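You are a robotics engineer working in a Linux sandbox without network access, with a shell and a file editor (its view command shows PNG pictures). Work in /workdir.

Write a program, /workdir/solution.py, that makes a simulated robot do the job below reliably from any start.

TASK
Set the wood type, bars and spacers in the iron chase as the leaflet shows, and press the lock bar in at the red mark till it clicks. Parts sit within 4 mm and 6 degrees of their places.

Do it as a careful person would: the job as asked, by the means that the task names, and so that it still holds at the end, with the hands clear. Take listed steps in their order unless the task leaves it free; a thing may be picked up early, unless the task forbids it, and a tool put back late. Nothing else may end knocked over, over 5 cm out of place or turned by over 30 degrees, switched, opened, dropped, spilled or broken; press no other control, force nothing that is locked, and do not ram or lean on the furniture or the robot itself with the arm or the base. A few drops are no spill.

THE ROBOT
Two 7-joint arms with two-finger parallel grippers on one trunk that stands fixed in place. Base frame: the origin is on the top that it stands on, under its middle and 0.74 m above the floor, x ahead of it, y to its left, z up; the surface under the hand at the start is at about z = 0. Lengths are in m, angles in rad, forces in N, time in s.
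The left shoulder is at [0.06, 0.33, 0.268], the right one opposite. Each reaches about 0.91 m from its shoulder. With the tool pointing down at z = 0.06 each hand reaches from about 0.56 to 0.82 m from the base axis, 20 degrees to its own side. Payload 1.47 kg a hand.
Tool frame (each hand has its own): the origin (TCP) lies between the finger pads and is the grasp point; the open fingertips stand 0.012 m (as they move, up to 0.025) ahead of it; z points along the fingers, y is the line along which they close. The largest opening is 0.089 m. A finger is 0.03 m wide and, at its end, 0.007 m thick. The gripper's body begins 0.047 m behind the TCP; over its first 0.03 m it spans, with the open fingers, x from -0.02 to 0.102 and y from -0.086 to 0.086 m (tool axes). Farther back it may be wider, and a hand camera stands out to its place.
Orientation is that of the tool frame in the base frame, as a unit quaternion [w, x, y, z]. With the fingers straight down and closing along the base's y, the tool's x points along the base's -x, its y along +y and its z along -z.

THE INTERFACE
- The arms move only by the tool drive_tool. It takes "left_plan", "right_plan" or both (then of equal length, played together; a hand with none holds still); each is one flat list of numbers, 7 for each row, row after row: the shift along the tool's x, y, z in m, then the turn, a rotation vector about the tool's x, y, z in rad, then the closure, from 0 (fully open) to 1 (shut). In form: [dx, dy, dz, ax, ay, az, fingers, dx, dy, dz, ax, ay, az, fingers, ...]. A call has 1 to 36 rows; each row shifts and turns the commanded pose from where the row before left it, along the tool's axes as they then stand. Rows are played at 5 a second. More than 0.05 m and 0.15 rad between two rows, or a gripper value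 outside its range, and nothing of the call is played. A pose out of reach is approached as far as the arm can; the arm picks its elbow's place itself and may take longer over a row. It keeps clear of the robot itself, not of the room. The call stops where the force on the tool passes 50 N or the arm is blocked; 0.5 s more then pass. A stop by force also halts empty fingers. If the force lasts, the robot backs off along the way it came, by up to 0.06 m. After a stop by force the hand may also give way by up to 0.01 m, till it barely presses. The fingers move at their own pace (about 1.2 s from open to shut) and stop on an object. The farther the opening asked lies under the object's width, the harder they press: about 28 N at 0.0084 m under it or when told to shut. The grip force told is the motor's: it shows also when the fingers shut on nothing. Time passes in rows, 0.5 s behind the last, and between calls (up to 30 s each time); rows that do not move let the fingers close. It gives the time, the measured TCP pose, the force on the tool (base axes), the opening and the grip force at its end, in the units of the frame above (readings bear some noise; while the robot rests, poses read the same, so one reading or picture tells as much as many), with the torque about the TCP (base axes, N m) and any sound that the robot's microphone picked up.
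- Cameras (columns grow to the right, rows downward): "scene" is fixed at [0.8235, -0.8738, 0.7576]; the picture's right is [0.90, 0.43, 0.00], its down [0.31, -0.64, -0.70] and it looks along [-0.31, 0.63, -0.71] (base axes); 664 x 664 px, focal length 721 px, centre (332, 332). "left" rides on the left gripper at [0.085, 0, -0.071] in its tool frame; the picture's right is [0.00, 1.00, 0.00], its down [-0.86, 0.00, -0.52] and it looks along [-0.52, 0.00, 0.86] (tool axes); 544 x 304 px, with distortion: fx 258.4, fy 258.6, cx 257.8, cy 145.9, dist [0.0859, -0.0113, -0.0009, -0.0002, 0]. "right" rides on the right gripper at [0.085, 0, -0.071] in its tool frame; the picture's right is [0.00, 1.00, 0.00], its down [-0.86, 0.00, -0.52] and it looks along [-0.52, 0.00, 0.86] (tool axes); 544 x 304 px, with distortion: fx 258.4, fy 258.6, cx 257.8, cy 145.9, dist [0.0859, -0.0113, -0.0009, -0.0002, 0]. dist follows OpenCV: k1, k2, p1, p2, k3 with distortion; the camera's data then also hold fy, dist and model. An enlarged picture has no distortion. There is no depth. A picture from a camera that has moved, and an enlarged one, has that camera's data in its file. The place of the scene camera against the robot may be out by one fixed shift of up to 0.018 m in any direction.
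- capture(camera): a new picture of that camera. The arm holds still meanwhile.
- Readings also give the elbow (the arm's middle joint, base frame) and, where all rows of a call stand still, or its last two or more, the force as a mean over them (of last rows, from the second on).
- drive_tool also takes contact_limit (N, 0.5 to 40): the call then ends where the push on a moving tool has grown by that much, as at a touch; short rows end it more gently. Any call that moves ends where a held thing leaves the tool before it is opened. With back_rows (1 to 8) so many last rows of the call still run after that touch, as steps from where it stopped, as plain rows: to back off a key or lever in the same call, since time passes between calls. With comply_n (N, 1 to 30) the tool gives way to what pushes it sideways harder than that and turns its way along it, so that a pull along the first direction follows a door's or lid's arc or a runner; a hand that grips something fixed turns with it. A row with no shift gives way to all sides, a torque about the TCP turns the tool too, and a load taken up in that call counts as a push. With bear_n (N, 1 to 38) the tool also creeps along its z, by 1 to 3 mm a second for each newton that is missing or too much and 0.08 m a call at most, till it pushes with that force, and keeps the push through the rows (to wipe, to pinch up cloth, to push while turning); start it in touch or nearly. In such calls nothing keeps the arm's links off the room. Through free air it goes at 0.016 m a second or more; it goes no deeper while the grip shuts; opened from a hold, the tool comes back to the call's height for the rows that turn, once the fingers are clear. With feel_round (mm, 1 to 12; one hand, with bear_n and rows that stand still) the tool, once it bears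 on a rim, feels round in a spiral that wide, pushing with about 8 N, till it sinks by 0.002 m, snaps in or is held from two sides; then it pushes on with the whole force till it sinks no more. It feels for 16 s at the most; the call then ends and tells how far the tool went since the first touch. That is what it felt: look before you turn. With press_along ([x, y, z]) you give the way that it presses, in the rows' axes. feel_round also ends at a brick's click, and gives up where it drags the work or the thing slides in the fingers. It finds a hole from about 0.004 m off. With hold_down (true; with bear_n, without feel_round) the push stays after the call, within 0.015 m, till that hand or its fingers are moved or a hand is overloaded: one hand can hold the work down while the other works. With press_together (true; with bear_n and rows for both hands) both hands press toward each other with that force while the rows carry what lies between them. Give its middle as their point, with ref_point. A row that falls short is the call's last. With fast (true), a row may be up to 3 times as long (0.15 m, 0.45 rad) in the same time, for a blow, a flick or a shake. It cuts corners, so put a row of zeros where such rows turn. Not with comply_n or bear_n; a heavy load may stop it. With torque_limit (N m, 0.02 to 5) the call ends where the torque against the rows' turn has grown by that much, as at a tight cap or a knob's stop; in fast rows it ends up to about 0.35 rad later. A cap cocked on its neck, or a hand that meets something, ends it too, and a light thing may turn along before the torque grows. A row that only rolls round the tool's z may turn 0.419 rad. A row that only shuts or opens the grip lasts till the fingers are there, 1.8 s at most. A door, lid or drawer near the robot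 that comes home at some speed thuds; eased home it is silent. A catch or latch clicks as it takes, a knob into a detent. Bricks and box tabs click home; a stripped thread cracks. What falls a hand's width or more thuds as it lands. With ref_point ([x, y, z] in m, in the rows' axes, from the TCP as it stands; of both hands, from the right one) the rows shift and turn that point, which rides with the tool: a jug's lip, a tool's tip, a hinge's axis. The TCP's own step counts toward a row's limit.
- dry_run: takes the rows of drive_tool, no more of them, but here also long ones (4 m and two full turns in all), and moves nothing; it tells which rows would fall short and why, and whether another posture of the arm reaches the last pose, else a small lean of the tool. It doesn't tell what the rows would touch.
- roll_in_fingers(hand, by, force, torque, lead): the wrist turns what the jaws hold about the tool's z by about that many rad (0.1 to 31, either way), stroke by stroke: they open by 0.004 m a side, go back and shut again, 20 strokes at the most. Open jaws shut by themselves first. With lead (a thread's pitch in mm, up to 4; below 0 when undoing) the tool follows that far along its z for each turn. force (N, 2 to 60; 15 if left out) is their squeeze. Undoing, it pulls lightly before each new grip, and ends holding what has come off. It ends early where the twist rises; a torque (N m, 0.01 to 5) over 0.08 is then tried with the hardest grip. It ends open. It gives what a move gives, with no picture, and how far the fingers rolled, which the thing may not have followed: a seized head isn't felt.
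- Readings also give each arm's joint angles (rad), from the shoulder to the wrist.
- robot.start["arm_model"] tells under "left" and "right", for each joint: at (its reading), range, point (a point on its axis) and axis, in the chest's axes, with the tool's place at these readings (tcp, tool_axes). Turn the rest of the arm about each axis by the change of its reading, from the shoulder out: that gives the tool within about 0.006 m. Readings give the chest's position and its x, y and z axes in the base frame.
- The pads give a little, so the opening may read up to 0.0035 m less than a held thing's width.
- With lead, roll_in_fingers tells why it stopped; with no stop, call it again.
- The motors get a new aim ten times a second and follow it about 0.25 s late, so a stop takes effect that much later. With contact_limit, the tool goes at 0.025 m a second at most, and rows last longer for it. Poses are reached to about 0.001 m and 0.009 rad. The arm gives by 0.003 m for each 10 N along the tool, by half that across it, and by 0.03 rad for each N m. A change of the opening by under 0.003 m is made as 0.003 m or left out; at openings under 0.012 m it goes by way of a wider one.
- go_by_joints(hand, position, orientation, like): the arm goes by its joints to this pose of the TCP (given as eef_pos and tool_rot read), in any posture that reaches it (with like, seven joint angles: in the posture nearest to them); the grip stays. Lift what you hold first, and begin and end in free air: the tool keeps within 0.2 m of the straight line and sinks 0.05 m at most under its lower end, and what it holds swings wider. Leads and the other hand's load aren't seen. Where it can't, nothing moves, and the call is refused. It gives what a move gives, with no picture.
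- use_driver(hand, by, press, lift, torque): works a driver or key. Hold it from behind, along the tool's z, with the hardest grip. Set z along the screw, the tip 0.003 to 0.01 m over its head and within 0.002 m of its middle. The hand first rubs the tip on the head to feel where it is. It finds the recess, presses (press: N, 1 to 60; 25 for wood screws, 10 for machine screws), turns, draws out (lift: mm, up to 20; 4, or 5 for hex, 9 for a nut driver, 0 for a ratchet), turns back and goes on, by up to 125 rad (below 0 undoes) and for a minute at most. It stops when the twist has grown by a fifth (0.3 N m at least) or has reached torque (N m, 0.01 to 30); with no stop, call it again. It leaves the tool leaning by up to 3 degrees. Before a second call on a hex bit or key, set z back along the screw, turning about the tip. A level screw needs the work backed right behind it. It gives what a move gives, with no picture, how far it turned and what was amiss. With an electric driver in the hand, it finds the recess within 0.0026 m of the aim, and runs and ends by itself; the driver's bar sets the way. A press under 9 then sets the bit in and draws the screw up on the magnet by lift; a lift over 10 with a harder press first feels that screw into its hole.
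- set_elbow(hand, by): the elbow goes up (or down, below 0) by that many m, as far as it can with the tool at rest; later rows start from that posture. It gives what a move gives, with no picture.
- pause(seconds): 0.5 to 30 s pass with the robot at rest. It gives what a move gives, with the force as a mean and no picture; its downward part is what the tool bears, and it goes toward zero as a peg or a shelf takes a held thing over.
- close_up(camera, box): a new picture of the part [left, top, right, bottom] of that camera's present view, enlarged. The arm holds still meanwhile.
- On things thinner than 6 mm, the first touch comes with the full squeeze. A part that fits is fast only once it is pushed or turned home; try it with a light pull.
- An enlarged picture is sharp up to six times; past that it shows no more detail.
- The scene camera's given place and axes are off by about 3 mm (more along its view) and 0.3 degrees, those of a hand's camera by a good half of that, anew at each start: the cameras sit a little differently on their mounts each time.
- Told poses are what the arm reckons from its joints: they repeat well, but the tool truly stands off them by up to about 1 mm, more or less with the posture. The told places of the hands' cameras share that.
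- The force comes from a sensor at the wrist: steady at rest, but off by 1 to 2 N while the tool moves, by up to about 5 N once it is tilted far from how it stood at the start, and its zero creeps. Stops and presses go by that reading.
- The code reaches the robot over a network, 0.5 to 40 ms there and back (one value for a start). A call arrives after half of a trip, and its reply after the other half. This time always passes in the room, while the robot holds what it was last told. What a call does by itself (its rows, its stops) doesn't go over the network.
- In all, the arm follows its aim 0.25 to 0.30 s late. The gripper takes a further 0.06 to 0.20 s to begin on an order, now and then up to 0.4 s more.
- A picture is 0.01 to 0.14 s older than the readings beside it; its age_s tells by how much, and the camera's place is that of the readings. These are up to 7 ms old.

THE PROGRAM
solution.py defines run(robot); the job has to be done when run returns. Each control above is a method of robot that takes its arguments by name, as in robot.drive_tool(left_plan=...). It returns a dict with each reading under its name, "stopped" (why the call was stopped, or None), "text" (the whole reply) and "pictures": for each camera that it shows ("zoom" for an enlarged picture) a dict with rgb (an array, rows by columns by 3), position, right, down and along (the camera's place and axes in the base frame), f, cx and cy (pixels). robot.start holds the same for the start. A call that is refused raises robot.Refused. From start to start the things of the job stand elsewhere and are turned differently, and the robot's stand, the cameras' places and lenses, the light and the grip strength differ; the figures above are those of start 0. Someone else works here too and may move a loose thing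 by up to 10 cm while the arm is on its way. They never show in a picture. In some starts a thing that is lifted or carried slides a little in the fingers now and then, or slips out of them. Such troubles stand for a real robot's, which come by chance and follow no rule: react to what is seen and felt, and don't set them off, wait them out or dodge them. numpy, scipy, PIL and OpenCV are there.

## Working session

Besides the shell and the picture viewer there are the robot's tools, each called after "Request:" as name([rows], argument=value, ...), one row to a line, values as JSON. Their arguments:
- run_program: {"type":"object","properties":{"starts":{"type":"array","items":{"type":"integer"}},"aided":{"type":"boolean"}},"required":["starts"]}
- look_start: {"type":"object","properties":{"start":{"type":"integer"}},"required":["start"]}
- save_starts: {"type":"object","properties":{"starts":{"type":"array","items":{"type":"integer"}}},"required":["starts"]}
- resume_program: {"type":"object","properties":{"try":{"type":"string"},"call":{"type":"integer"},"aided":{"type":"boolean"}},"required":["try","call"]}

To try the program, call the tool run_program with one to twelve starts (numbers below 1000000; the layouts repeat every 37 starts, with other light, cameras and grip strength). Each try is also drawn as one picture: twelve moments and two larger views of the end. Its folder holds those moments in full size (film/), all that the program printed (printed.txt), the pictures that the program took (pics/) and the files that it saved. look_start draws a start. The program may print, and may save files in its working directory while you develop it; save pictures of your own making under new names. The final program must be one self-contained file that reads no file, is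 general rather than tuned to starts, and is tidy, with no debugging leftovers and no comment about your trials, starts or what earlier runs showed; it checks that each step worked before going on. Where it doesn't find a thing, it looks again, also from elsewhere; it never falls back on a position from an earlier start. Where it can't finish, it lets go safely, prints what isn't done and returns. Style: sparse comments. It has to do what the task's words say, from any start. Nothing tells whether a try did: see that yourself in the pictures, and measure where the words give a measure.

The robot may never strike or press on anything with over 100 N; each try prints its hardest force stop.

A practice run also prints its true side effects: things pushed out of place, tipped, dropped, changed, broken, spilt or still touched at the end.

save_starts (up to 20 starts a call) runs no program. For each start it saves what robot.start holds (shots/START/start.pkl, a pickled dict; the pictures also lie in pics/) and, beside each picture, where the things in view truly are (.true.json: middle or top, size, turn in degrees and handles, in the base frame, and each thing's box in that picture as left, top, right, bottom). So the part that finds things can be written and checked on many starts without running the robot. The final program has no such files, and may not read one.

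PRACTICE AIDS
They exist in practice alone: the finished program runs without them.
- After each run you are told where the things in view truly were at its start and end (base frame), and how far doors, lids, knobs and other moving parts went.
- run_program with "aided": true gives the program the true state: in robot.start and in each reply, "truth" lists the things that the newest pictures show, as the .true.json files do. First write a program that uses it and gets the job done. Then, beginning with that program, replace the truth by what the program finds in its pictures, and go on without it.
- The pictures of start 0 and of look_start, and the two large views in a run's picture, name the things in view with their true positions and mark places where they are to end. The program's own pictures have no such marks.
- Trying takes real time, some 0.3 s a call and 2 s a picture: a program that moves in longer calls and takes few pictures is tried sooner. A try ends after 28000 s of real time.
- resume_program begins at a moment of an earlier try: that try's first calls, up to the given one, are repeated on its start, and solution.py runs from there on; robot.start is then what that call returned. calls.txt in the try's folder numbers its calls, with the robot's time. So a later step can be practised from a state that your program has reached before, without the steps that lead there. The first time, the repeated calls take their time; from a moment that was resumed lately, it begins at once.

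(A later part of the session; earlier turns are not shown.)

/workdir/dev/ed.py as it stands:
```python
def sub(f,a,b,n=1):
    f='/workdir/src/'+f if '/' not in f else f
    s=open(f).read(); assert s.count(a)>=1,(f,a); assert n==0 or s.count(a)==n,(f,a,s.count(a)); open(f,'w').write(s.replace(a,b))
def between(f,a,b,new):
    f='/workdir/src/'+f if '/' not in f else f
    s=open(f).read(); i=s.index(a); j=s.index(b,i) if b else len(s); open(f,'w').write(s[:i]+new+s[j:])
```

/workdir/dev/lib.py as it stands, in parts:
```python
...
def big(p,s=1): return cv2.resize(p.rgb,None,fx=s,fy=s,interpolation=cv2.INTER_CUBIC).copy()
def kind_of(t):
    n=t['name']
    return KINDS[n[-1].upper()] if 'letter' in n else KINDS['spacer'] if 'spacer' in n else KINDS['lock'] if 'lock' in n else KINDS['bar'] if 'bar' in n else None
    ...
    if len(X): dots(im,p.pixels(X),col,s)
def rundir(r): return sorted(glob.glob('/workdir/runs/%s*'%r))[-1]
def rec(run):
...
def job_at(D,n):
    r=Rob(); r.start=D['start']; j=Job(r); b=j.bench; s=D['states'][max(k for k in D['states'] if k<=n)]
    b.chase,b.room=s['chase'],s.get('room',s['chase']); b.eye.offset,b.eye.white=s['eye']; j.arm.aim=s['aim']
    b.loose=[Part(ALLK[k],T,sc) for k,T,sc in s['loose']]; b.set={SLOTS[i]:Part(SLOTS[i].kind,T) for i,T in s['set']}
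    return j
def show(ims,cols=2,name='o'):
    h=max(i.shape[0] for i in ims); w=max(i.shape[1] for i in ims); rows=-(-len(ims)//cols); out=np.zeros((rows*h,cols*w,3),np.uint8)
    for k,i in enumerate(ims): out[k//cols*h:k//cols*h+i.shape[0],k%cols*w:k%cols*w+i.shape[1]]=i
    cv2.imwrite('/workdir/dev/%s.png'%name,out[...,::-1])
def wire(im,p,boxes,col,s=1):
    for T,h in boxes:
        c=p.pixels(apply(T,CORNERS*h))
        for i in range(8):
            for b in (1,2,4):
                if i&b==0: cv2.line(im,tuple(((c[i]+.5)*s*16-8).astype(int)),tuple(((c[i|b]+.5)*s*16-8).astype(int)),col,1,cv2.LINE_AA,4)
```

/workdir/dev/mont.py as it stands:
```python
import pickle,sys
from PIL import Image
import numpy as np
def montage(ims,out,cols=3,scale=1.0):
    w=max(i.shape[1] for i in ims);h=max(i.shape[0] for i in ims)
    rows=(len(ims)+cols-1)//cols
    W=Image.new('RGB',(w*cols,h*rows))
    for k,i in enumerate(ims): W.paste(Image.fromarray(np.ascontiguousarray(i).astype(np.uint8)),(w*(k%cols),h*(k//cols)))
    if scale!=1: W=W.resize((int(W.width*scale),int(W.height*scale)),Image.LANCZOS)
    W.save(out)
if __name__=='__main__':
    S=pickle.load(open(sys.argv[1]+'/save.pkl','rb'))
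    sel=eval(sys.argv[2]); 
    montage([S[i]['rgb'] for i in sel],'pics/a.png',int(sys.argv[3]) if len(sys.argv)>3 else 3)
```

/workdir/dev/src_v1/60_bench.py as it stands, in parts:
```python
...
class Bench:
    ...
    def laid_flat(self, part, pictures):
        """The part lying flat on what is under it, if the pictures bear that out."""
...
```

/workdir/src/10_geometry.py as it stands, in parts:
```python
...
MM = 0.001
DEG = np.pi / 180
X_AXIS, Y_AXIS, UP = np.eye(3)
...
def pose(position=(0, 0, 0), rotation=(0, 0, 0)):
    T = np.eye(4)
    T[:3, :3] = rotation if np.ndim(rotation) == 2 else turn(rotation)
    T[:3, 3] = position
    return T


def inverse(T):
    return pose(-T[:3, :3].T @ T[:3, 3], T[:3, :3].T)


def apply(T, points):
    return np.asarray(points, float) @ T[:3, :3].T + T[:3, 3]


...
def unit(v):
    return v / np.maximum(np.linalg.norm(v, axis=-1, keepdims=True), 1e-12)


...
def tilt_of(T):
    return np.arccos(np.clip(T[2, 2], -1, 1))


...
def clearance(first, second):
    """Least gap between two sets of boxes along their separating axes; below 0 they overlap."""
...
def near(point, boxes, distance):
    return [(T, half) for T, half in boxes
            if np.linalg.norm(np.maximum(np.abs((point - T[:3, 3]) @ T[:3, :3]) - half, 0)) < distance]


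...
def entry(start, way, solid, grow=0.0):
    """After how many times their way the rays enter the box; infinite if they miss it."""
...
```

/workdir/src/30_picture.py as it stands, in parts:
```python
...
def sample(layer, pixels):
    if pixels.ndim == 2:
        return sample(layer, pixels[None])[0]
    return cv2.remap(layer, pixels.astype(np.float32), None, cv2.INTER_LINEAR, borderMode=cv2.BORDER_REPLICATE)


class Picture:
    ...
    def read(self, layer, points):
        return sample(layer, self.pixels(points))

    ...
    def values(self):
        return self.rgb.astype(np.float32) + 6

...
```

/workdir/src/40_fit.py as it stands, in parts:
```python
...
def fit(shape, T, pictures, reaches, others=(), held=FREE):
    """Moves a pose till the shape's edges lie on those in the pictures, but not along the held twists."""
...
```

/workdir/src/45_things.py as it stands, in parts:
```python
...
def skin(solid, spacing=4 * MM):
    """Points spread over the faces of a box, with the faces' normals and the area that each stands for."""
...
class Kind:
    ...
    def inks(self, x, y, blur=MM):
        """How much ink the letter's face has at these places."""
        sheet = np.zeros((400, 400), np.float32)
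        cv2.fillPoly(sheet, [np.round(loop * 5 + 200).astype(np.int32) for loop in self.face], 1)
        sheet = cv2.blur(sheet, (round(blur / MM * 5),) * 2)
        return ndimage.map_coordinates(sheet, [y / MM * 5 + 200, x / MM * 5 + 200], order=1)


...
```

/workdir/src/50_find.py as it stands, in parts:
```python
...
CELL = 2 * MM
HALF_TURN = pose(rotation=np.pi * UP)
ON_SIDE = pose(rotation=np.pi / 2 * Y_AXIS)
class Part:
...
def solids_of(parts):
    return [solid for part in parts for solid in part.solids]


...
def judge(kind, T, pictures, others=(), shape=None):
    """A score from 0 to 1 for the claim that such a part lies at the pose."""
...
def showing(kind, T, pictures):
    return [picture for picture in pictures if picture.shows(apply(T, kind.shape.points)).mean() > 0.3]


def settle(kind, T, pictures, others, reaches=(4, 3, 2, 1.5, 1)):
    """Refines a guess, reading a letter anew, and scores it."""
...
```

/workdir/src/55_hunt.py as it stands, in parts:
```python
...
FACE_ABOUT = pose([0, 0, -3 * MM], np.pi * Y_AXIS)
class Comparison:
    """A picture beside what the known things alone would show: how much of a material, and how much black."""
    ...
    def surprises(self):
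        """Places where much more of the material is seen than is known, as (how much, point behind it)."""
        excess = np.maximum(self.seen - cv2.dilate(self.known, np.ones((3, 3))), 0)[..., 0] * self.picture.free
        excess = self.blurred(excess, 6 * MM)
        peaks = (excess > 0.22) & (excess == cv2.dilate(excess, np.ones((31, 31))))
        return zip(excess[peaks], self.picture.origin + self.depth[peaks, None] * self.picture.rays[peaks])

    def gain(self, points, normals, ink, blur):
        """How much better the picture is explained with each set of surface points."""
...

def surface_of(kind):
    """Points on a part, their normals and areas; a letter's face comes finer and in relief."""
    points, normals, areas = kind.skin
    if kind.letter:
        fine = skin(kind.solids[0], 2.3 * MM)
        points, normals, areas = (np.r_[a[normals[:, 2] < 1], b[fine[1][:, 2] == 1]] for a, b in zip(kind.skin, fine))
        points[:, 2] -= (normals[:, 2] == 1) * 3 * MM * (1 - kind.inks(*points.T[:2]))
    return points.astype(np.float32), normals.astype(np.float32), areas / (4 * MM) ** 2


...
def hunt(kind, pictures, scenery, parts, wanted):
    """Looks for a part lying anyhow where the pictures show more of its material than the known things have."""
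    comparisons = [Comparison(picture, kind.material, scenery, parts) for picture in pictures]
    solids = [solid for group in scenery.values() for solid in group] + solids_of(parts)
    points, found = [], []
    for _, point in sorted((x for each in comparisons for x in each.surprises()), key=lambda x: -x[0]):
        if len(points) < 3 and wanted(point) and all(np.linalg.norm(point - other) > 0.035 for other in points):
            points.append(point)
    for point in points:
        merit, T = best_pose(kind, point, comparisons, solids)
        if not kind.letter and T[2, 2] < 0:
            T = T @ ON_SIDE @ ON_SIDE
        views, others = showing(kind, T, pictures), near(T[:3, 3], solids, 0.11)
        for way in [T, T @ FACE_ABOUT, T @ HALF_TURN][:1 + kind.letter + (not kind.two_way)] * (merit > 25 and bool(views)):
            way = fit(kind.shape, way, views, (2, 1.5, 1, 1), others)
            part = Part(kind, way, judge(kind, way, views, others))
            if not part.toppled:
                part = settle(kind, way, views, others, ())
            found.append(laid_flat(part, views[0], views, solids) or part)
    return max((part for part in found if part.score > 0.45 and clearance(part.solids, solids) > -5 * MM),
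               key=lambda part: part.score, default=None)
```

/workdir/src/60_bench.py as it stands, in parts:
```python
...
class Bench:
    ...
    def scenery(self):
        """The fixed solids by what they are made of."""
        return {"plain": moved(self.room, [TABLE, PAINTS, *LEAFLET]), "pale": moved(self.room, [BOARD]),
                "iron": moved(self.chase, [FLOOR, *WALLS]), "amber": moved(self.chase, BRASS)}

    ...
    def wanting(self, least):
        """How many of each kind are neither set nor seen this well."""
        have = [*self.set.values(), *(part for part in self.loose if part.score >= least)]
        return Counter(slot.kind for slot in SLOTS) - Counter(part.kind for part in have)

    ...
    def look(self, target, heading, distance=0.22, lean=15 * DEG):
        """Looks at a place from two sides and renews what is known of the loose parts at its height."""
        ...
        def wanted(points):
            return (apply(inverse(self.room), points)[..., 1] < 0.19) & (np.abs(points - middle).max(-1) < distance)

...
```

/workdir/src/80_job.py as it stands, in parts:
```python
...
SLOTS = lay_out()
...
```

Request:
run_program(starts=[13,14,18,19,5,15], aided=true)

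```text
start 13: the program ran to its end; ended at 1199 s after 717 calls; force stops 0; side effects: none; picture: runs/019_start13/film.png
truly, at the start (base frame, m): furniture bar middle [0.331, -0.178, 0.018], turned -45.0 degrees; blank spacer middle [0.711, -0.33, 0.018], turned -103.0 degrees; poster letter o middle [0.86, -0.46, 0.021], turned -26.0 degrees; poster letter p middle [0.461, -0.19, 0.021], turned 135.0 degrees; poster letter e middle [0.414, -0.045, 0.021], turned -85.0 degrees; poster letter n middle [0.834, -0.525, 0.021], turned 37.0 degrees; blank spacer middle [0.704, -0.437, 0.018], turned 83.0 degrees; furniture bar middle [0.656, -0.503, 0.018], turned -45.0 degrees; poster letter s middle [0.453, -0.1, 0.021], turned 125.0 degrees; poster letter t middle [0.655, -0.406, 0.021], turned -45.0 degrees; poster letter u middle [0.262, -0.089, 0.021], turned 149.0 degrees; poster letter d middle [0.76, -0.387, 0.021], turned -141.0 degrees; poster letter i middle [0.327, -0.111, 0.021], turned 123.0 degrees; poster letter o middle [0.38, -0.132, 0.021], turned -45.0 degrees; furniture bar middle [0.295, -0.214, 0.018], turned -45.0 degrees; lock bar middle [0.62, -0.54, 0.02], turned -45.0 degrees
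truly, at the end (base frame, m): furniture bar middle [0.528, -0.307, 0.023], turned 135.0 degrees; blank spacer middle [0.504, -0.24, 0.023], turned 135.0 degrees; poster letter o middle [0.464, -0.286, 0.026], turned 135.0 degrees; poster letter p middle [0.557, -0.292, 0.026], turned -45.0 degrees; poster letter e middle [0.539, -0.275, 0.026], turned -45.0 degrees; poster letter n middle [0.521, -0.257, 0.026], turned -45.0 degrees; blank spacer middle [0.593, -0.329, 0.023], turned 135.0 degrees; furniture bar middle [0.571, -0.263, 0.023], turned -45.0 degrees; poster letter s middle [0.548, -0.37, 0.026], turned -45.0 degrees; poster letter t middle [0.53, -0.352, 0.026], turned -45.0 degrees; poster letter u middle [0.512, -0.334, 0.026], turned -45.0 degrees; poster letter d middle [0.493, -0.315, 0.026], turned -45.0 degrees; poster letter i middle [0.478, -0.3, 0.026], turned 135.0 degrees; poster letter o middle [0.576, -0.312, 0.026], turned 135.0 degrees; furniture bar middle [0.485, -0.35, 0.023], turned 135.0 degrees; lock bar middle [0.47, -0.364, 0.025], turned -45.0 degrees
The forme is set and the lock bar has clicked.

start 14: the program ran to its end; ended at 226 s after 127 calls; force stops 0; side effects: none; picture: runs/019_start14/film.png
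truly, at the start (base frame, m): furniture bar middle [0.331, -0.178, 0.018], turned -45.0 degrees; blank spacer middle [0.694, -0.306, 0.018], turned -150.0 degrees; poster letter o middle [0.865, -0.481, 0.021], turned -156.0 degrees; poster letter p middle [0.414, -0.17, 0.021], turned -33.0 degrees; poster letter e middle [0.371, -0.02, 0.021], turned 95.0 degrees; poster letter n middle [0.771, -0.541, 0.021], turned -97.0 degrees; blank spacer middle [0.713, -0.452, 0.018], turned -24.0 degrees; furniture bar middle [0.656, -0.503, 0.018], turned -45.0 degrees; poster letter s middle [0.49, -0.135, 0.021], turned -44.0 degrees; poster letter t middle [0.645, -0.417, 0.021], turned -134.0 degrees; poster letter u middle [0.244, -0.093, 0.021], turned -174.0 degrees; poster letter d middle [0.757, -0.4, 0.021], turned -42.0 degrees; poster letter i middle [0.332, -0.083, 0.021], turned -45.0 degrees; poster letter o middle [0.354, -0.127, 0.021], turned 177.0 degrees; furniture bar middle [0.295, -0.214, 0.018], turned -45.0 degrees; lock bar middle [0.581, -0.518, 0.02], turned -29.0 degrees
truly, at the end (base frame, m): furniture bar middle [0.331, -0.178, 0.018], turned -45.0 degrees; blank spacer middle [0.504, -0.24, 0.023], turned -45.0 degrees; poster letter o middle [0.865, -0.481, 0.021], turned -156.0 degrees; poster letter p middle [0.414, -0.17, 0.021], turned -33.0 degrees; poster letter e middle [0.371, -0.02, 0.021], turned 95.0 degrees; poster letter n middle [0.561, -0.593, 0.012], turned 178.0 degrees; blank spacer middle [0.713, -0.452, 0.018], turned -24.0 degrees; furniture bar middle [0.571, -0.264, 0.023], turned -45.0 degrees; poster letter s middle [0.49, -0.135, 0.021], turned -44.0 degrees; poster letter t middle [0.645, -0.417, 0.021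], turned -134.0 degrees; poster letter d middle [0.757, -0.4, 0.021], turned -42.0 degrees; furniture bar middle [0.295, -0.214, 0.018], turned -45.0 degrees; lock bar middle [0.581, -0.518, 0.02], turned -29.0 degrees; paint pail lid middle [0.474, 0.343, 0.171], turned 57.0 degrees; paint jar lid middle [0.217, 0.473, 0.16], turned 69.0 degrees; paint jar lid middle [0.321, 0.53, 0.16], turned 69.0 degrees
way in [T, T @ FACE_ABOUT, T @ HALF_TURN][:1 + kind.letter + (not kind.two_way)] * (merit > 25 and bool(views)):
               ~~~~~~~~~~~~~~~~~~~~~~~~~~~~~~~~~~~~~~~~~~~~~~~~~~~~~~~~~~~~~~~~~~~~~~~~~~^~~~~~~~~~~~~~~~~~~~~~~~~~~~~~
TypeError: can't multiply sequence by non-int of type 'numpy.bool'

start 18: the program ran to its end; ended at 87 s after 44 calls; force stops 0; side effects: none; picture: runs/019_start18/film.png
truly, at the start (base frame, m): furniture bar middle [0.331, -0.249, 0.018], turned -45.0 degrees; blank spacer middle [0.709, -0.422, 0.018], turned -47.0 degrees; poster letter o middle [0.805, -0.518, 0.021], turned -53.0 degrees; poster letter p middle [0.456, -0.258, 0.021], turned -139.0 degrees; poster letter e middle [0.337, -0.047, 0.021], turned -158.0 degrees; poster letter n middle [0.752, -0.59, 0.021], turned -56.0 degrees; blank spacer middle [0.7, -0.539, 0.018], turned -66.0 degrees; furniture bar middle [0.656, -0.574, 0.018], turned -45.0 degrees; poster letter s middle [0.45, -0.168, 0.021], turned 138.0 degrees; poster letter t middle [0.655, -0.477, 0.021], turned -45.0 degrees; poster letter u middle [0.286, -0.129, 0.021], turned 139.0 degrees; poster letter d middle [0.753, -0.458, 0.021], turned 124.0 degrees; poster letter i middle [0.371, -0.132, 0.021], turned 144.0 degrees; poster letter o middle [0.38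, -0.202, 0.021], turned -45.0 degrees; furniture bar middle [0.274, -0.308, 0.018], turned 169.0 degrees; lock bar middle [0.62, -0.61, 0.02], turned -45.0 degrees
truly, at the end (base frame, m): furniture bar middle [0.331, -0.249, 0.018], turned -45.0 degrees; blank spacer middle [0.709, -0.422, 0.018], turned -47.0 degrees; poster letter o middle [0.805, -0.518, 0.021], turned -53.0 degrees; poster letter p middle [0.456, -0.258, 0.021], turned -139.0 degrees; poster letter e middle [0.337, -0.047, 0.021], turned -158.0 degrees; poster letter n middle [0.752, -0.59, 0.021], turned -56.0 degrees; blank spacer middle [0.7, -0.539, 0.018], turned -66.0 degrees; furniture bar middle [0.656, -0.574, 0.018], turned -45.0 degrees; poster letter s middle [0.45, -0.168, 0.021], turned 138.0 degrees; poster letter t middle [0.655, -0.477, 0.021], turned -45.0 degrees; poster letter u middle [0.286, -0.129, 0.021], turned 139.0 degrees; poster letter d middle [0.753, -0.458, 0.021], turned 124.0 degrees; poster letter i middle [0.371, -0.132, 0.021], turned 144.0 degrees; poster letter o middle [0.38, -0.202, 0.021], turned -45.0 degrees; furniture bar middle [0.274, -0.308, 0.018], turned 169.0 degrees; lock bar middle [0.62, -0.61, 0.02], turned -45.0 degrees
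way in [T, T @ FACE_ABOUT, T @ HALF_TURN][:1 + kind.letter + (not kind.two_way)] * (merit > 25 and bool(views)):
               ~~~~~~~~~~~~~~~~~~~~~~~~~~~~~~~~~~~~~~~~~~~~~~~~~~~~~~~~~~~~~~~~~~~~~~~~~~^~~~~~~~~~~~~~~~~~~~~~~~~~~~~~
TypeError: can't multiply sequence by non-int of type 'numpy.bool'

start 19: the program ran to its end; ended at 464 s after 282 calls; force stops 0; side effects: none; picture: runs/019_start19/film.png
truly, at the start (base frame, m): furniture bar middle [0.331, -0.249, 0.018], turned -45.0 degrees; blank spacer middle [0.668, -0.428, 0.018], turned 21.0 degrees; poster letter o middle [0.852, -0.552, 0.021], turned -79.0 degrees; poster letter p middle [0.429, -0.25, 0.021], turned -45.0 degrees; poster letter e middle [0.383, -0.077, 0.021], turned 36.0 degrees; poster letter n middle [0.793, -0.59, 0.021], turned -124.0 degrees; blank spacer middle [0.668, -0.52, 0.018], turned -81.0 degrees; furniture bar middle [0.656, -0.574, 0.018], turned -45.0 degrees; poster letter s middle [0.483, -0.216, 0.021], turned -86.0 degrees; poster letter t middle [0.607, -0.47, 0.021], turned 128.0 degrees; poster letter u middle [0.441, -0.164, 0.021], turned -150.0 degrees; poster letter d middle [0.757, -0.47, 0.021], turned -42.0 degrees; poster letter i middle [0.317, -0.129, 0.021], turned 53.0 degrees; poster letter o middle [0.38, -0.202, 0.021], turned -45.0 degrees; furniture bar middle [0.295, -0.285, 0.018], turned -45.0 degrees; lock bar middle [0.62, -0.61, 0.02], turned -45.0 degrees
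truly, at the end (base frame, m): furniture bar middle [0.331, -0.249, 0.018], turned -45.0 degrees; blank spacer middle [0.504, -0.311, 0.023], turned -44.0 degrees; poster letter o middle [0.852, -0.552, 0.021], turned -79.0 degrees; poster letter p middle [0.558, -0.365, 0.026], turned -45.0 degrees; poster letter e middle [0.54, -0.346, 0.026], turned -45.0 degrees; poster letter n middle [0.522, -0.328, 0.026], turned -45.0 degrees; blank spacer middle [0.668, -0.52, 0.018], turned -81.0 degrees; furniture bar middle [0.571, -0.334, 0.023], turned -45.0 degrees; poster letter s middle [0.483, -0.216, 0.021], turned -86.0 degrees; poster letter t middle [0.607, -0.47, 0.021], turned 128.0 degrees; poster letter u middle [0.441, -0.164, 0.021], turned -150.0 degrees; poster letter d middle [0.757, -0.47, 0.021], turned -42.0 degrees; poster letter i middle [0.317, -0.129, 0.021], turned 53.0 degrees; poster letter o middle [0.379, -0.202, 0.021], turned -49.0 degrees; furniture bar middle [0.295, -0.285, 0.018], turned -45.0 degrees; lock bar middle [0.62, -0.61, 0.02], turned -45.0 degrees
way in [T, T @ FACE_ABOUT, T @ HALF_TURN][:1 + kind.letter + (not kind.two_way)] * (merit > 25 and bool(views)):
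               ~~~~~~~~~~~~~~~~~~~~~~~~~~~~~~~~~~~~~~~~~~~~~~~~~~~~~~~~~~~~~~~~~~~~~~~~~~^~~~~~~~~~~~~~~~~~~~~~~~~~~~~~
TypeError: can't multiply sequence by non-int of type 'numpy.bool'

start 5: the program ran to its end; ended at 118 s after 68 calls; force stops 0; side effects: none; picture: runs/019_start5/film.png
truly, at the start (base frame, m): furniture bar middle [0.331, -0.178, 0.018], turned -45.0 degrees; blank spacer middle [0.709, -0.351, 0.018], turned -47.0 degrees; poster letter o middle [0.818, -0.496, 0.021], turned -49.0 degrees; poster letter p middle [0.429, -0.169, 0.021], turned 161.0 degrees; poster letter e middle [0.374, -0.056, 0.021], turned 117.0 degrees; poster letter n middle [0.788, -0.592, 0.021], turned -80.0 degrees; blank spacer middle [0.706, -0.475, 0.018], turned -19.0 degrees; furniture bar middle [0.656, -0.503, 0.018], turned -45.0 degrees; poster letter s middle [0.485, -0.099, 0.021], turned 142.0 degrees; poster letter t middle [0.655, -0.406, 0.021], turned -45.0 degrees; poster letter u middle [0.435, -0.077, 0.021], turned -41.0 degrees; poster letter d middle [0.757, -0.4, 0.021], turned -42.0 degrees; poster letter i middle [0.32, -0.112, 0.021], turned 38.0 degrees; poster letter o middle [0.38, -0.132, 0.021], turned -45.0 degrees; furniture bar middle [0.257, -0.216, 0.018], turned -38.0 degrees; lock bar middle [0.599, -0.552, 0.02], turned 102.0 degrees
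truly, at the end (base frame, m): furniture bar middle [0.331, -0.178, 0.018], turned -45.0 degrees; blank spacer middle [0.709, -0.351, 0.018], turned -47.0 degrees; poster letter o middle [0.818, -0.496, 0.021], turned -49.0 degrees; poster letter p middle [0.429, -0.169, 0.021], turned 161.0 degrees; poster letter e middle [0.374, -0.056, 0.021], turned 117.0 degrees; poster letter n middle [0.788, -0.592, 0.021], turned -80.0 degrees; blank spacer middle [0.706, -0.475, 0.018], turned -19.0 degrees; furniture bar middle [0.603, -0.361, 0.037], turned -31.0 degrees; poster letter s middle [0.485, -0.099, 0.021], turned 142.0 degrees; poster letter t middle [0.655, -0.406, 0.021], turned -45.0 degrees; poster letter u middle [0.435, -0.077, 0.021], turned -41.0 degrees; poster letter d middle [0.757, -0.4, 0.021], turned -42.0 degrees; poster letter i middle [0.32, -0.112, 0.021], turned 38.0 degrees; poster letter o middle [0.38, -0.132, 0.021], turned -45.0 degrees; furniture bar middle [0.257, -0.216, 0.018], turned -38.0 degrees; lock bar middle [0.599, -0.552, 0.02], turned 102.0 degrees
way in [T, T @ FACE_ABOUT, T @ HALF_TURN][:1 + kind.letter + (not kind.two_way)] * (merit > 25 and bool(views)):
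               ~~~~~~~~~~~~~~~~~~~~~~~~~~~~~~~~~~~~~~~~~~~~~~~~~~~~~~~~~~~~~~~~~~~~~~~~~~^~~~~~~~~~~~~~~~~~~~~~~~~~~~~~
TypeError: can't multiply sequence by non-int of type 'numpy.bool'

start 15: the program ran to its end; ended at 132 s after 72 calls; force stops 0; side effects: none; picture: runs/019_start15/film.png
truly, at the start (base frame, m): furniture bar middle [0.331, -0.178, 0.018], turned -45.0 degrees; blank spacer middle [0.704, -0.33, 0.018], turned -3.0 degrees; poster letter o middle [0.856, -0.484, 0.021], turned 92.0 degrees; poster letter p middle [0.404, -0.179, 0.021], turned 160.0 degrees; poster letter e middle [0.387, -0.029, 0.021], turned -47.0 degrees; poster letter n middle [0.76, -0.579, 0.021], turned 18.0 degrees; blank spacer middle [0.703, -0.43, 0.018], turned 24.0 degrees; furniture bar middle [0.656, -0.503, 0.018], turned -45.0 degrees; poster letter s middle [0.484, -0.147, 0.021], turned -82.0 degrees; poster letter t middle [0.655, -0.406, 0.021], turned -45.0 degrees; poster letter u middle [0.433, -0.086, 0.021], turned 161.0 degrees; poster letter d middle [0.757, -0.4, 0.021], turned -42.0 degrees; poster letter i middle [0.314, -0.041, 0.021], turned -2.0 degrees; poster letter o middle [0.38, -0.132, 0.021], turned -45.0 degrees; furniture bar middle [0.295, -0.214, 0.018], turned -45.0 degrees; lock bar middle [0.61, -0.569, 0.02], turned -13.0 degrees
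truly, at the end (base frame, m): furniture bar middle [0.331, -0.178, 0.018], turned -45.0 degrees; blank spacer middle [0.704, -0.33, 0.018], turned -3.0 degrees; poster letter o middle [0.856, -0.484, 0.021], turned 92.0 degrees; poster letter p middle [0.404, -0.179, 0.021], turned 160.0 degrees; poster letter e middle [0.387, -0.029, 0.021], turned -47.0 degrees; poster letter n middle [0.76, -0.579, 0.021], turned 18.0 degrees; blank spacer middle [0.703, -0.43, 0.018], turned 24.0 degrees; furniture bar middle [0.57, -0.264, 0.023], turned -45.0 degrees; poster letter s middle [0.484, -0.147, 0.021], turned -82.0 degrees; poster letter t middle [0.655, -0.406, 0.021], turned -45.0 degrees; poster letter u middle [0.433, -0.086, 0.021], turned 161.0 degrees; poster letter d middle [0.757, -0.4, 0.021], turned -42.0 degrees; poster letter i middle [0.314, -0.041, 0.021], turned -2.0 degrees; poster letter o middle [0.38, -0.132, 0.021], turned -45.0 degrees; furniture bar middle [0.295, -0.214, 0.018], turned -45.0 degrees; lock bar middle [0.61, -0.569, 0.02], turned -13.0 degrees
way in [T, T @ FACE_ABOUT, T @ HALF_TURN][:1 + kind.letter + (not kind.two_way)] * (merit > 25 and bool(views)):
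               ~~~~~~~~~~~~~~~~~~~~~~~~~~~~~~~~~~~~~~~~~~~~~~~~~~~~~~~~~~~~~~~~~~~~~~~~~~^~~~~~~~~~~~~~~~~~~~~~~~~~~~~~
TypeError: can't multiply sequence by non-int of type 'numpy.bool'
```

```bash
cd /workdir/dev; python3 - <<'E'
from ed import *
sub('55_hunt.py','''        for way in [T, T @ FACE_ABOUT, T @ HALF_TURN][:1 + kind.letter + (not kind.two_way)] * (merit > 25 and bool(views)):
''','''        if merit < 25 or not views:
            continue
        for way in [T, T @ FACE_ABOUT, T @ HALF_TURN][:1 + kind.letter + (not kind.two_way)]:
''')
sub('lib.py' if 0 else '/workdir/dev/lib.py',"def rundir(r): return sorted(glob.glob('/workdir/runs/%s*'%r))[-1]","def rundir(r): return (glob.glob('/workdir/runs/%s'%r) or sorted(glob.glob('/workdir/runs/%s*'%r)))[-1]")
E
cat > k5.py <<'E'
# replay whole looks: k5.py RUN FROM TO
from lib import *
import lib
run,a,b_=sys.argv[1],int(sys.argv[2]),int(sys.argv[3])
R,P,S,D=rec(run); j=job_at(D,a); b=j.bench; b.surveyed=True
TR=[(i,t) for i,(n,k,r) in R.items() for t in r.get('truth') or []]
def txt(p,n):
    c=[t for i,t in TR if abs(i-n)<4 and kind_of(t) is p.kind]; t=min(c,key=lambda t:np.linalg.norm(t['centre']-p.place)) if c else None
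    return '%s%s t%.0f %.2f'%(p.kind.name,np.round(apply(inverse(b.room),p.place)*1e3).astype(int),tilt_of(p.T)/DEG,p.score)+(' err %.0f t%d'%(np.linalg.norm(t['centre']-p.place)*1e3,t['tilt']) if t else ' ?')
_h=lib.hunt; _b=lib.best_pose
def bp(kind,point,*x):
    r=_b(kind,point,*x); print('      seed',np.round(apply(inverse(b.room),point)*1e3),'merit %.0f'%r[0]); return r
def h(kind,*x):
    t=time.time(); r=_h(kind,*x); print('    hunt',kind.name,'%.1fs'%(time.time()-t),txt(r,L['n']) if r else None); return r
lib.hunt=h; lib.best_pose=bp
ims=[]
for L in D['looks']:
    if not a<=L['n']<=b_: continue
    pics=[P[i] for i in sorted(P) if i<=L['n']][-L['count']:] if L['count'] else []
    b.chase=L['chase']; b.set={SLOTS[i]:Part(SLOTS[i].kind,T) for i,T in L['set']}; b.two_views=lambda *x:pics
    if len(sys.argv)>4: b.loose=[p for p in b.loose if p.kind.name!=sys.argv[4]]
    print('look',L['n'],np.round(apply(inverse(b.room),L['target'])*1e3)); old=list(b.loose); b.look(L['target'],0,L['distance'])
    new=[p for p in b.loose if p not in old]; print('   odd',[txt(p,L['n']) for p in new if p.score<0.8 or tilt_of(p.T)>0.01],'wanting',[k.name for k in b.wanting(0.62)])
    for p in pics:
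        im=big(p,1)
        for q in new: wire(im,p,q.solids,(0,255,0) if q.score>0.62 else (255,0,0))
        ims.append(im)
if ims: show(ims[:6],2)
E
python3 k5.py 017_start13 180 207 E; python3 k5.py 017_start14 508 521 U; tail -n 5 ../runs/019_start18/log.txt | head -2; grep survey ../runs/019*/log.txt | cut -c1-500
```

```text
look 187 [-31.  37.   0.]
      seed [-126.   66.   -5.] merit 111
    hunt E 2.6s E[-104   63   15] t64 0.63 err 1 t61
      seed [-127.   34.   -5.] merit 90
      seed [-140.   69.   -5.] merit 90
    hunt P 6.0s P[-131   47    7] t0 0.66 err 0 t0
   odd ['O[-228   31    7] t0 0.63 err 1 t0', 'E[-104   63   15] t64 0.63 err 1 t61', 'P[-131   47    7] t0 0.66 err 0 t0'] wanting []
look 195 [320.  15.   0.]
      seed [ 61. -72.   0.] merit 13
      seed [262. 184.   7.] merit 5
      seed [171. 184.   7.] merit 5
    hunt spacer 3.8s None
      seed [262. 184.   7.] merit 9
    hunt E 2.5s None
   odd [] wanting ['spacer', 'E']
look 199 [170.  15.   0.]
      seed [175. 184.   8.] merit -15
      seed [121. 188.  12.] merit 8
    hunt E 4.4s None
   odd ['lock[230 -88   6] t0 0.74 err 0 t0', 'D[221 119   7] t0 0.71 err 1 t0', 'spacer[217  44   4] t0 0.77 err 1 t0'] wanting ['E']
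look 203 [-170.   15.    0.]
      seed [-106.   87.   -5.] merit 122
    hunt E 2.7s E[-108   63   12] t172 0.62 err 4 t61
   odd ['P[-131   47    7] t0 0.69 err 0 t0', 'O[-229   31    7] t0 0.72 err 1 t0', 'S[-200  105    7] t0 0.79 err 1 t0', 'I[-281    8    7] t0 0.68 err 0 t0', 'E[-108   63   12] t172 0.62 err 4 t61'] wanting ['E']
look 207 [-108.   63.   13.]
      seed [-112.   84.   -5.] merit 107
      seed [-108.   45.   -5.] merit 107
    hunt E 4.7s E[-104   63   15] t61 0.73 err 1 t61
   odd ['P[-131   47    7] t0 0.69 err 0 t0', 'E[-104   63   15] t61 0.73 err 1 t61'] wanting []
look 512 [ 15. -34.   0.]
      seed [-40. -47.   0.] merit 88
      seed [-40. -13.  23.] merit 87
      seed [133. 189.  14.] merit 12
    hunt U 8.2s U[-41 -33  35] t0 0.66 err 1 t0
   odd ['U[-41 -33  35] t0 0.66 err 1 t0'] wanting []
look 521 [-39. -20.  12.]
      seed [-38.  -2.   0.] merit -20
    hunt I 2.1s None
   odd ['U[-41 -31  36] t8 0.70 err 2 t0'] wanting ['I']
    for way in [T, T @ FACE_ABOUT, T @ HALF_TURN][:1 + kind.letter + (not kind.two_way)] * (merit > 25 and bool(views)):
               ~~~~~~~~~~~~~~~~~~~~~~~~~~~~~~~~~~~~~~~~~~~~~~~~~~~~~~~~~~~~~~~~~~~~~~~~~~^~~~~~~~~~~~~~~~~~~~~~~~~~~~~~
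../runs/019_start13/log.txt:#39 survey 16 bar(230,-37,4 t0 0.80) N(371,74,7 t0 0.68) O(343,139,7 t0 0.82) lock(230,-88,6 t0 0.75) D(221,120,7 t0 0.78) T(160,31,7 t0 0.85) spacer(217,44,4 t0 0.82) spacer(146,125,3 t0 0.84) bar(-230,-88,4 t0 0.80) bar(-230,-37,4 t0 0.79) P(-130,47,7 t0 0.80) S(-200,105,7 t0 0.81) O(-228,31,7 t0 0.83) U(-342,-23,6 t0 0.80) E(-266,116,7 t0 0.84) I(-280,8,7 t0 0.81)
../runs/019_start14/log.txt:#39 survey 16 bar(230,-37,4 t0 0.83) O(363,128,7 t0 0.80) N(338,18,7 t0 0.73) lock(187,-101,6 t0 0.82) D(228,109,7 t0 0.73) T(161,16,7 t0 0.85) spacer(117,130,4 t0 0.85) spacer(234,40,4 t0 0.83) bar(-230,-88,4 t0 0.77) bar(-230,-37,4 t0 0.81) P(-177,28,7 t0 0.83) S(-148,106,7 t0 0.83) O(-250,14,7 t0 0.74) E(-314,103,7 t0 0.74) U(-352,-39,7 t0 0.80) I(-296,30,7 t0 0.82)
../runs/019_start15/log.txt:#39 survey 15 lock(244,-117,6 t0 0.70) bar(230,-37,4 t0 0.70) N(357,-17,7 t0 0.64) O(358,119,7 t0 0.73) D(228,108,7 t0 0.80) T(160,31,7 t0 0.81) spacer(211,48,3 t0 0.76) spacer(141,119,3 t0 0.76) bar(-230,-88,4 t0 0.76) bar(-230,-37,4 t0 0.77) P(-178,15,7 t0 0.77) S(-144,94,7 t0 0.81) O(-228,32,7 t0 0.80) E(-296,109,7 t0 0.85) I(-339,49,7 t0 0.75)
../runs/019_start18/log.txt:#39 survey 16 bar(230,-37,4 t0 0.84) O(296,108,7 t0 0.76) N(309,19,7 t0 0.75) lock(230,-88,6 t0 0.77) D(216,115,7 t0 0.74) T(160,31,7 t0 0.81) spacer(236,19,4 t0 0.82) spacer(160,108,4 t0 0.78) bar(-228,-119,3 t0 0.80) bar(-230,-37,4 t0 0.77) P(-135,46,7 t0 0.76) S(-203,105,7 t0 0.82) O(-228,32,7 t0 0.81) U(-348,16,7 t0 0.79) E(-368,111,7 t0 0.75) I(-284,75,7 t0 0.79)
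../runs/019_start19/log.txt:#39 survey 16 bar(230,-37,4 t0 0.83) O(353,118,7 t0 0.75) N(338,48,7 t0 0.73) lock(230,-88,6 t0 0.78) D(228,110,7 t0 0.75) T(122,2,7 t0 0.75) spacer(200,10,4 t0 0.76) spacer(135,76,4 t0 0.73) bar(-230,-88,4 t0 0.83) bar(-230,-37,4 t0 0.84) U(-212,101,7 t0 0.78) P(-160,31,7 t0 0.84) S(-146,94,7 t0 0.81) O(-228,31,7 t0 0.80) E(-315,121,7 t0 0.78) I(-324,38,7 t0 0.80)
../runs/019_start5/log.txt:#39 survey 16 bar(230,-37,4 t0 0.86) N(386,-5,7 t0 0.84) O(339,84,7 t0 0.82) lock(224,-112,6 t0 0.80) D(228,108,7 t0 0.82) T(160,31,7 t0 0.84) spacer(160,108,3 t0 0.87) spacer(245,18,3 t0 0.87) bar(-255,-116,4 t0 0.83) bar(-230,-37,4 t0 0.85) P(-167,39,7 t0 0.84) S(-177,128,7 t0 0.87) O(-227,31,7 t0 0.80) U(-227,108,7 t0 0.82) E(-285,80,7 t0 0.74) I(-284,2,7 t0 0.79)
```

```bash
cd /workdir/dev; python3 - <<'E'
from ed import *
between('55_hunt.py','def surface_of',None,'''class Search:
    """Finds the pose, lying anyhow near a point, in which a part explains the pictures best."""

    def __init__(self, kind, point, comparisons, solids):
        self.kind, self.point, self.comparisons = kind, point, comparisons
        points, normals, areas = kind.skin
        if kind.letter:
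            fine = skin(kind.solids[0], 2.3 * MM)
            points, normals, areas = (np.r_[a[normals[:, 2] < 1], b[fine[1][:, 2] == 1]] for a, b in zip(kind.skin, fine))
            points[:, 2] -= (normals[:, 2] == 1) * 3 * MM * (1 - kind.inks(*points.T[:2]))
        self.points, self.areas, self.on_top = points.astype(np.float32), areas / (4 * MM) ** 2, normals[:, 2] == 1
        self.normals = (normals * self.areas[:, None]).astype(np.float32)
        self.corner, ticks = point[:2] - 0.14, np.arange(0, 0.28, CELL)
        above = np.dstack([*np.meshgrid(*(self.corner[:, None] + ticks)), np.full((len(ticks),) * 2, 0.1)])
        ground = 0.1 - np.min([entry(above, -UP, solid) for solid in near(point, solids, 0.15)], 0)
        self.ground = cv2.erode(ground.astype(np.float32), np.ones((3, 3)))

    def merit(self, turns, places, blur=MM):
        R, areas = turns.astype(np.float32).transpose(0, 2, 1), self.areas
        at, normals = self.points @ R + places[:, None].astype(np.float32), self.normals @ R
        ink = self.on_top * self.kind.inks(*self.points.T[:2], 3 * blur) if self.kind.letter else 0
        gap = (at[..., 2] - sample(self.ground, (at[..., :2] - self.corner) / CELL)) / MM
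        sunk, afloat, lying = np.maximum(-gap - 1, 0) @ areas, np.maximum(gap.min(1) - 3, 0), np.exp(-gap ** 2) @ areas
        return sum(each.gain(at, normals, ink, blur) for each in self.comparisons) - 0.5 * sunk - 2 * afloat + 0.2 * lying

    def merit_of(self, T):
        return self.merit(T[None, :3, :3], T[None, :3, 3])[0]

    def best(self):
        rng, count, cube = np.random.default_rng(0), 3000, Rotation.create_group("O")
        level = Rotation.from_rotvec(np.outer(rng.uniform(0, 7, count), UP)) * cube[rng.integers(24, size=count)]
        turns = (Rotation.from_rotvec(rng.normal(size=(count, 3)) * rng.choice([0, 0.3], (count, 1))) * level).as_matrix()
        toward = unit(np.mean([each.picture.origin for each in self.comparisons], 0) - self.point)
        places = self.point + np.outer(rng.uniform(5, 35, count) * MM, toward) + rng.normal(size=(count, 3)) * 7 * MM
        scores = self.merit(turns, places, 3 * MM)
        for kept, spread, blur in [(80, 1, 3)] * 8 + [(40, 0.6, 2)] * 8 + [(16, 0.35, 1)] * 8 + [(8, 0.15, 1)] * 5:
            brood = 800 // kept
            parents = np.repeat(np.argsort(-scores)[:kept], brood)
            steps = rng.normal(size=(800, 6)) * rng.uniform(0, spread, (800, 1))
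            steps[::brood] = 0
            turns = Rotation.from_rotvec(0.27 * steps[:, :3]).as_matrix() @ turns[parents]
            places = places[parents] + 4 * MM * steps[:, 3:]
            scores = self.merit(turns, places, blur * MM)
            best = scores.reshape(kept, brood).argmax(1) + np.arange(0, 800, brood)
            turns, places, scores = turns[best], places[best], scores[best]
        return pose(places[scores.argmax()], turns[scores.argmax()])


def hunt(kind, pictures, scenery, parts, wanted):
    """Looks for a part lying anyhow where the pictures show more of its material than the known things have."""
    comparisons = [Comparison(picture, kind.material, scenery, parts) for picture in pictures]
    solids = [solid for group in scenery.values() for solid in group] + solids_of(parts)
    points, found = [], []
    for _, point in sorted((x for each in comparisons for x in each.surprises()), key=lambda x: -x[0]):
        if len(points) < 3 and wanted(point) and all(np.linalg.norm(point - other) > 0.035 for other in points):
            points.append(point)
    for search in (Search(kind, point, comparisons, solids) for point in points):
        T = search.best()
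        if not kind.letter and T[2, 2] < 0:
            T = T @ ON_SIDE @ ON_SIDE
        views, others = showing(kind, T, pictures), near(T[:3, 3], solids, 0.11)
        if search.merit_of(T) < 25 or not views:
            continue
        for way in [T, T @ FACE_ABOUT, T @ HALF_TURN][:1 + kind.letter + (not kind.two_way)]:
            way = fit(kind.shape, way, views, (2, 1.5, 1, 1), others)
            part = Part(kind, way, judge(kind, way, views, others))
            if not part.toppled:
                part = settle(kind, way, views, others, ())
            part = laid_flat(part, views[0], views, solids) or part
            if part.score > 0.45 and clearance(part.solids, solids) > -5 * MM:
                found.append((part.score + search.merit_of(part.T) / 250, part))
    return max(found, key=lambda x: x[0])[1] if found else None
''')
sub('60_bench.py','[..., 1] < 0.19)','[..., 1] < 0.18)')
s=open('k5.py').read()
s=s.replace("_b=lib.best_pose","_b=Search.best").replace("def bp(kind,point,*x):\n    r=_b(kind,point,*x); print('      seed',np.round(apply(inverse(b.room),point)*1e3),'merit %.0f'%r[0])","def bp(s):\n    r=_b(s); print('      seed',np.round(apply(inverse(b.room),s.point)*1e3),'merit %.0f'%s.merit_of(r))").replace("lib.best_pose=bp","Search.best=bp")
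open('k5.py','w').write(s)
E
python3 k5.py 017_start13 200 207 E;python3 k5.py 017_start19 434 467 I | grep hunt;  python3 k5.py 017_start18 535 570 I | grep hunt; python3 build.py chaos 4 1 1
```

```text
look 203 [-170.   15.    0.]
      seed [-106.   87.   -5.] merit 122
    hunt E 2.6s E[-108   63   12] t172 0.62 err 4 t61
   odd ['P[-131   47    7] t0 0.69 err 0 t0', 'O[-229   31    7] t0 0.72 err 1 t0', 'S[-200  105    7] t0 0.79 err 1 t0', 'I[-281    8    7] t0 0.68 err 0 t0', 'E[-108   63   12] t172 0.62 err 4 t61'] wanting ['E']
look 207 [-108.   63.   13.]
      seed [-112.   84.   -5.] merit 107
      seed [-108.   45.   -5.] merit 107
    hunt E 4.7s E[-104   63   15] t61 0.73 err 1 t61
   odd ['P[-131   47    7] t0 0.69 err 0 t0', 'E[-104   63   15] t61 0.73 err 1 t61'] wanting []
    hunt I 3.6s I[-144  -40    2] t90 0.89 err 0 t90
    hunt I 0.5s None
    hunt I 0.5s None
    hunt I 3.5s I[-144  -41    2] t90 0.69 err 1 t90
    hunt I 3.3s None
    hunt I 3.3s I[-144  -40    2] t90 0.89 err 0 t90
    hunt I 1.9s I[-144  -40    2] t90 0.62 err 0 t90
    hunt I 2.2s I[-172   33    2] t90 0.82 err 1 t90
    hunt I 0.5s None
    hunt I 0.5s None
    hunt I 2.1s I[-172   33    2] t90 0.66 err 1 t90
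    hunt I 1.9s None
    hunt I 3.3s I[-172   33    2] t90 0.78 err 1 t90
    hunt I 2.1s I[-172   33    2] t90 0.79 err 1 t90
    hunt I 3.3s I[-171   32    2] t90 0.62 err 1 t90
1954 lines
```

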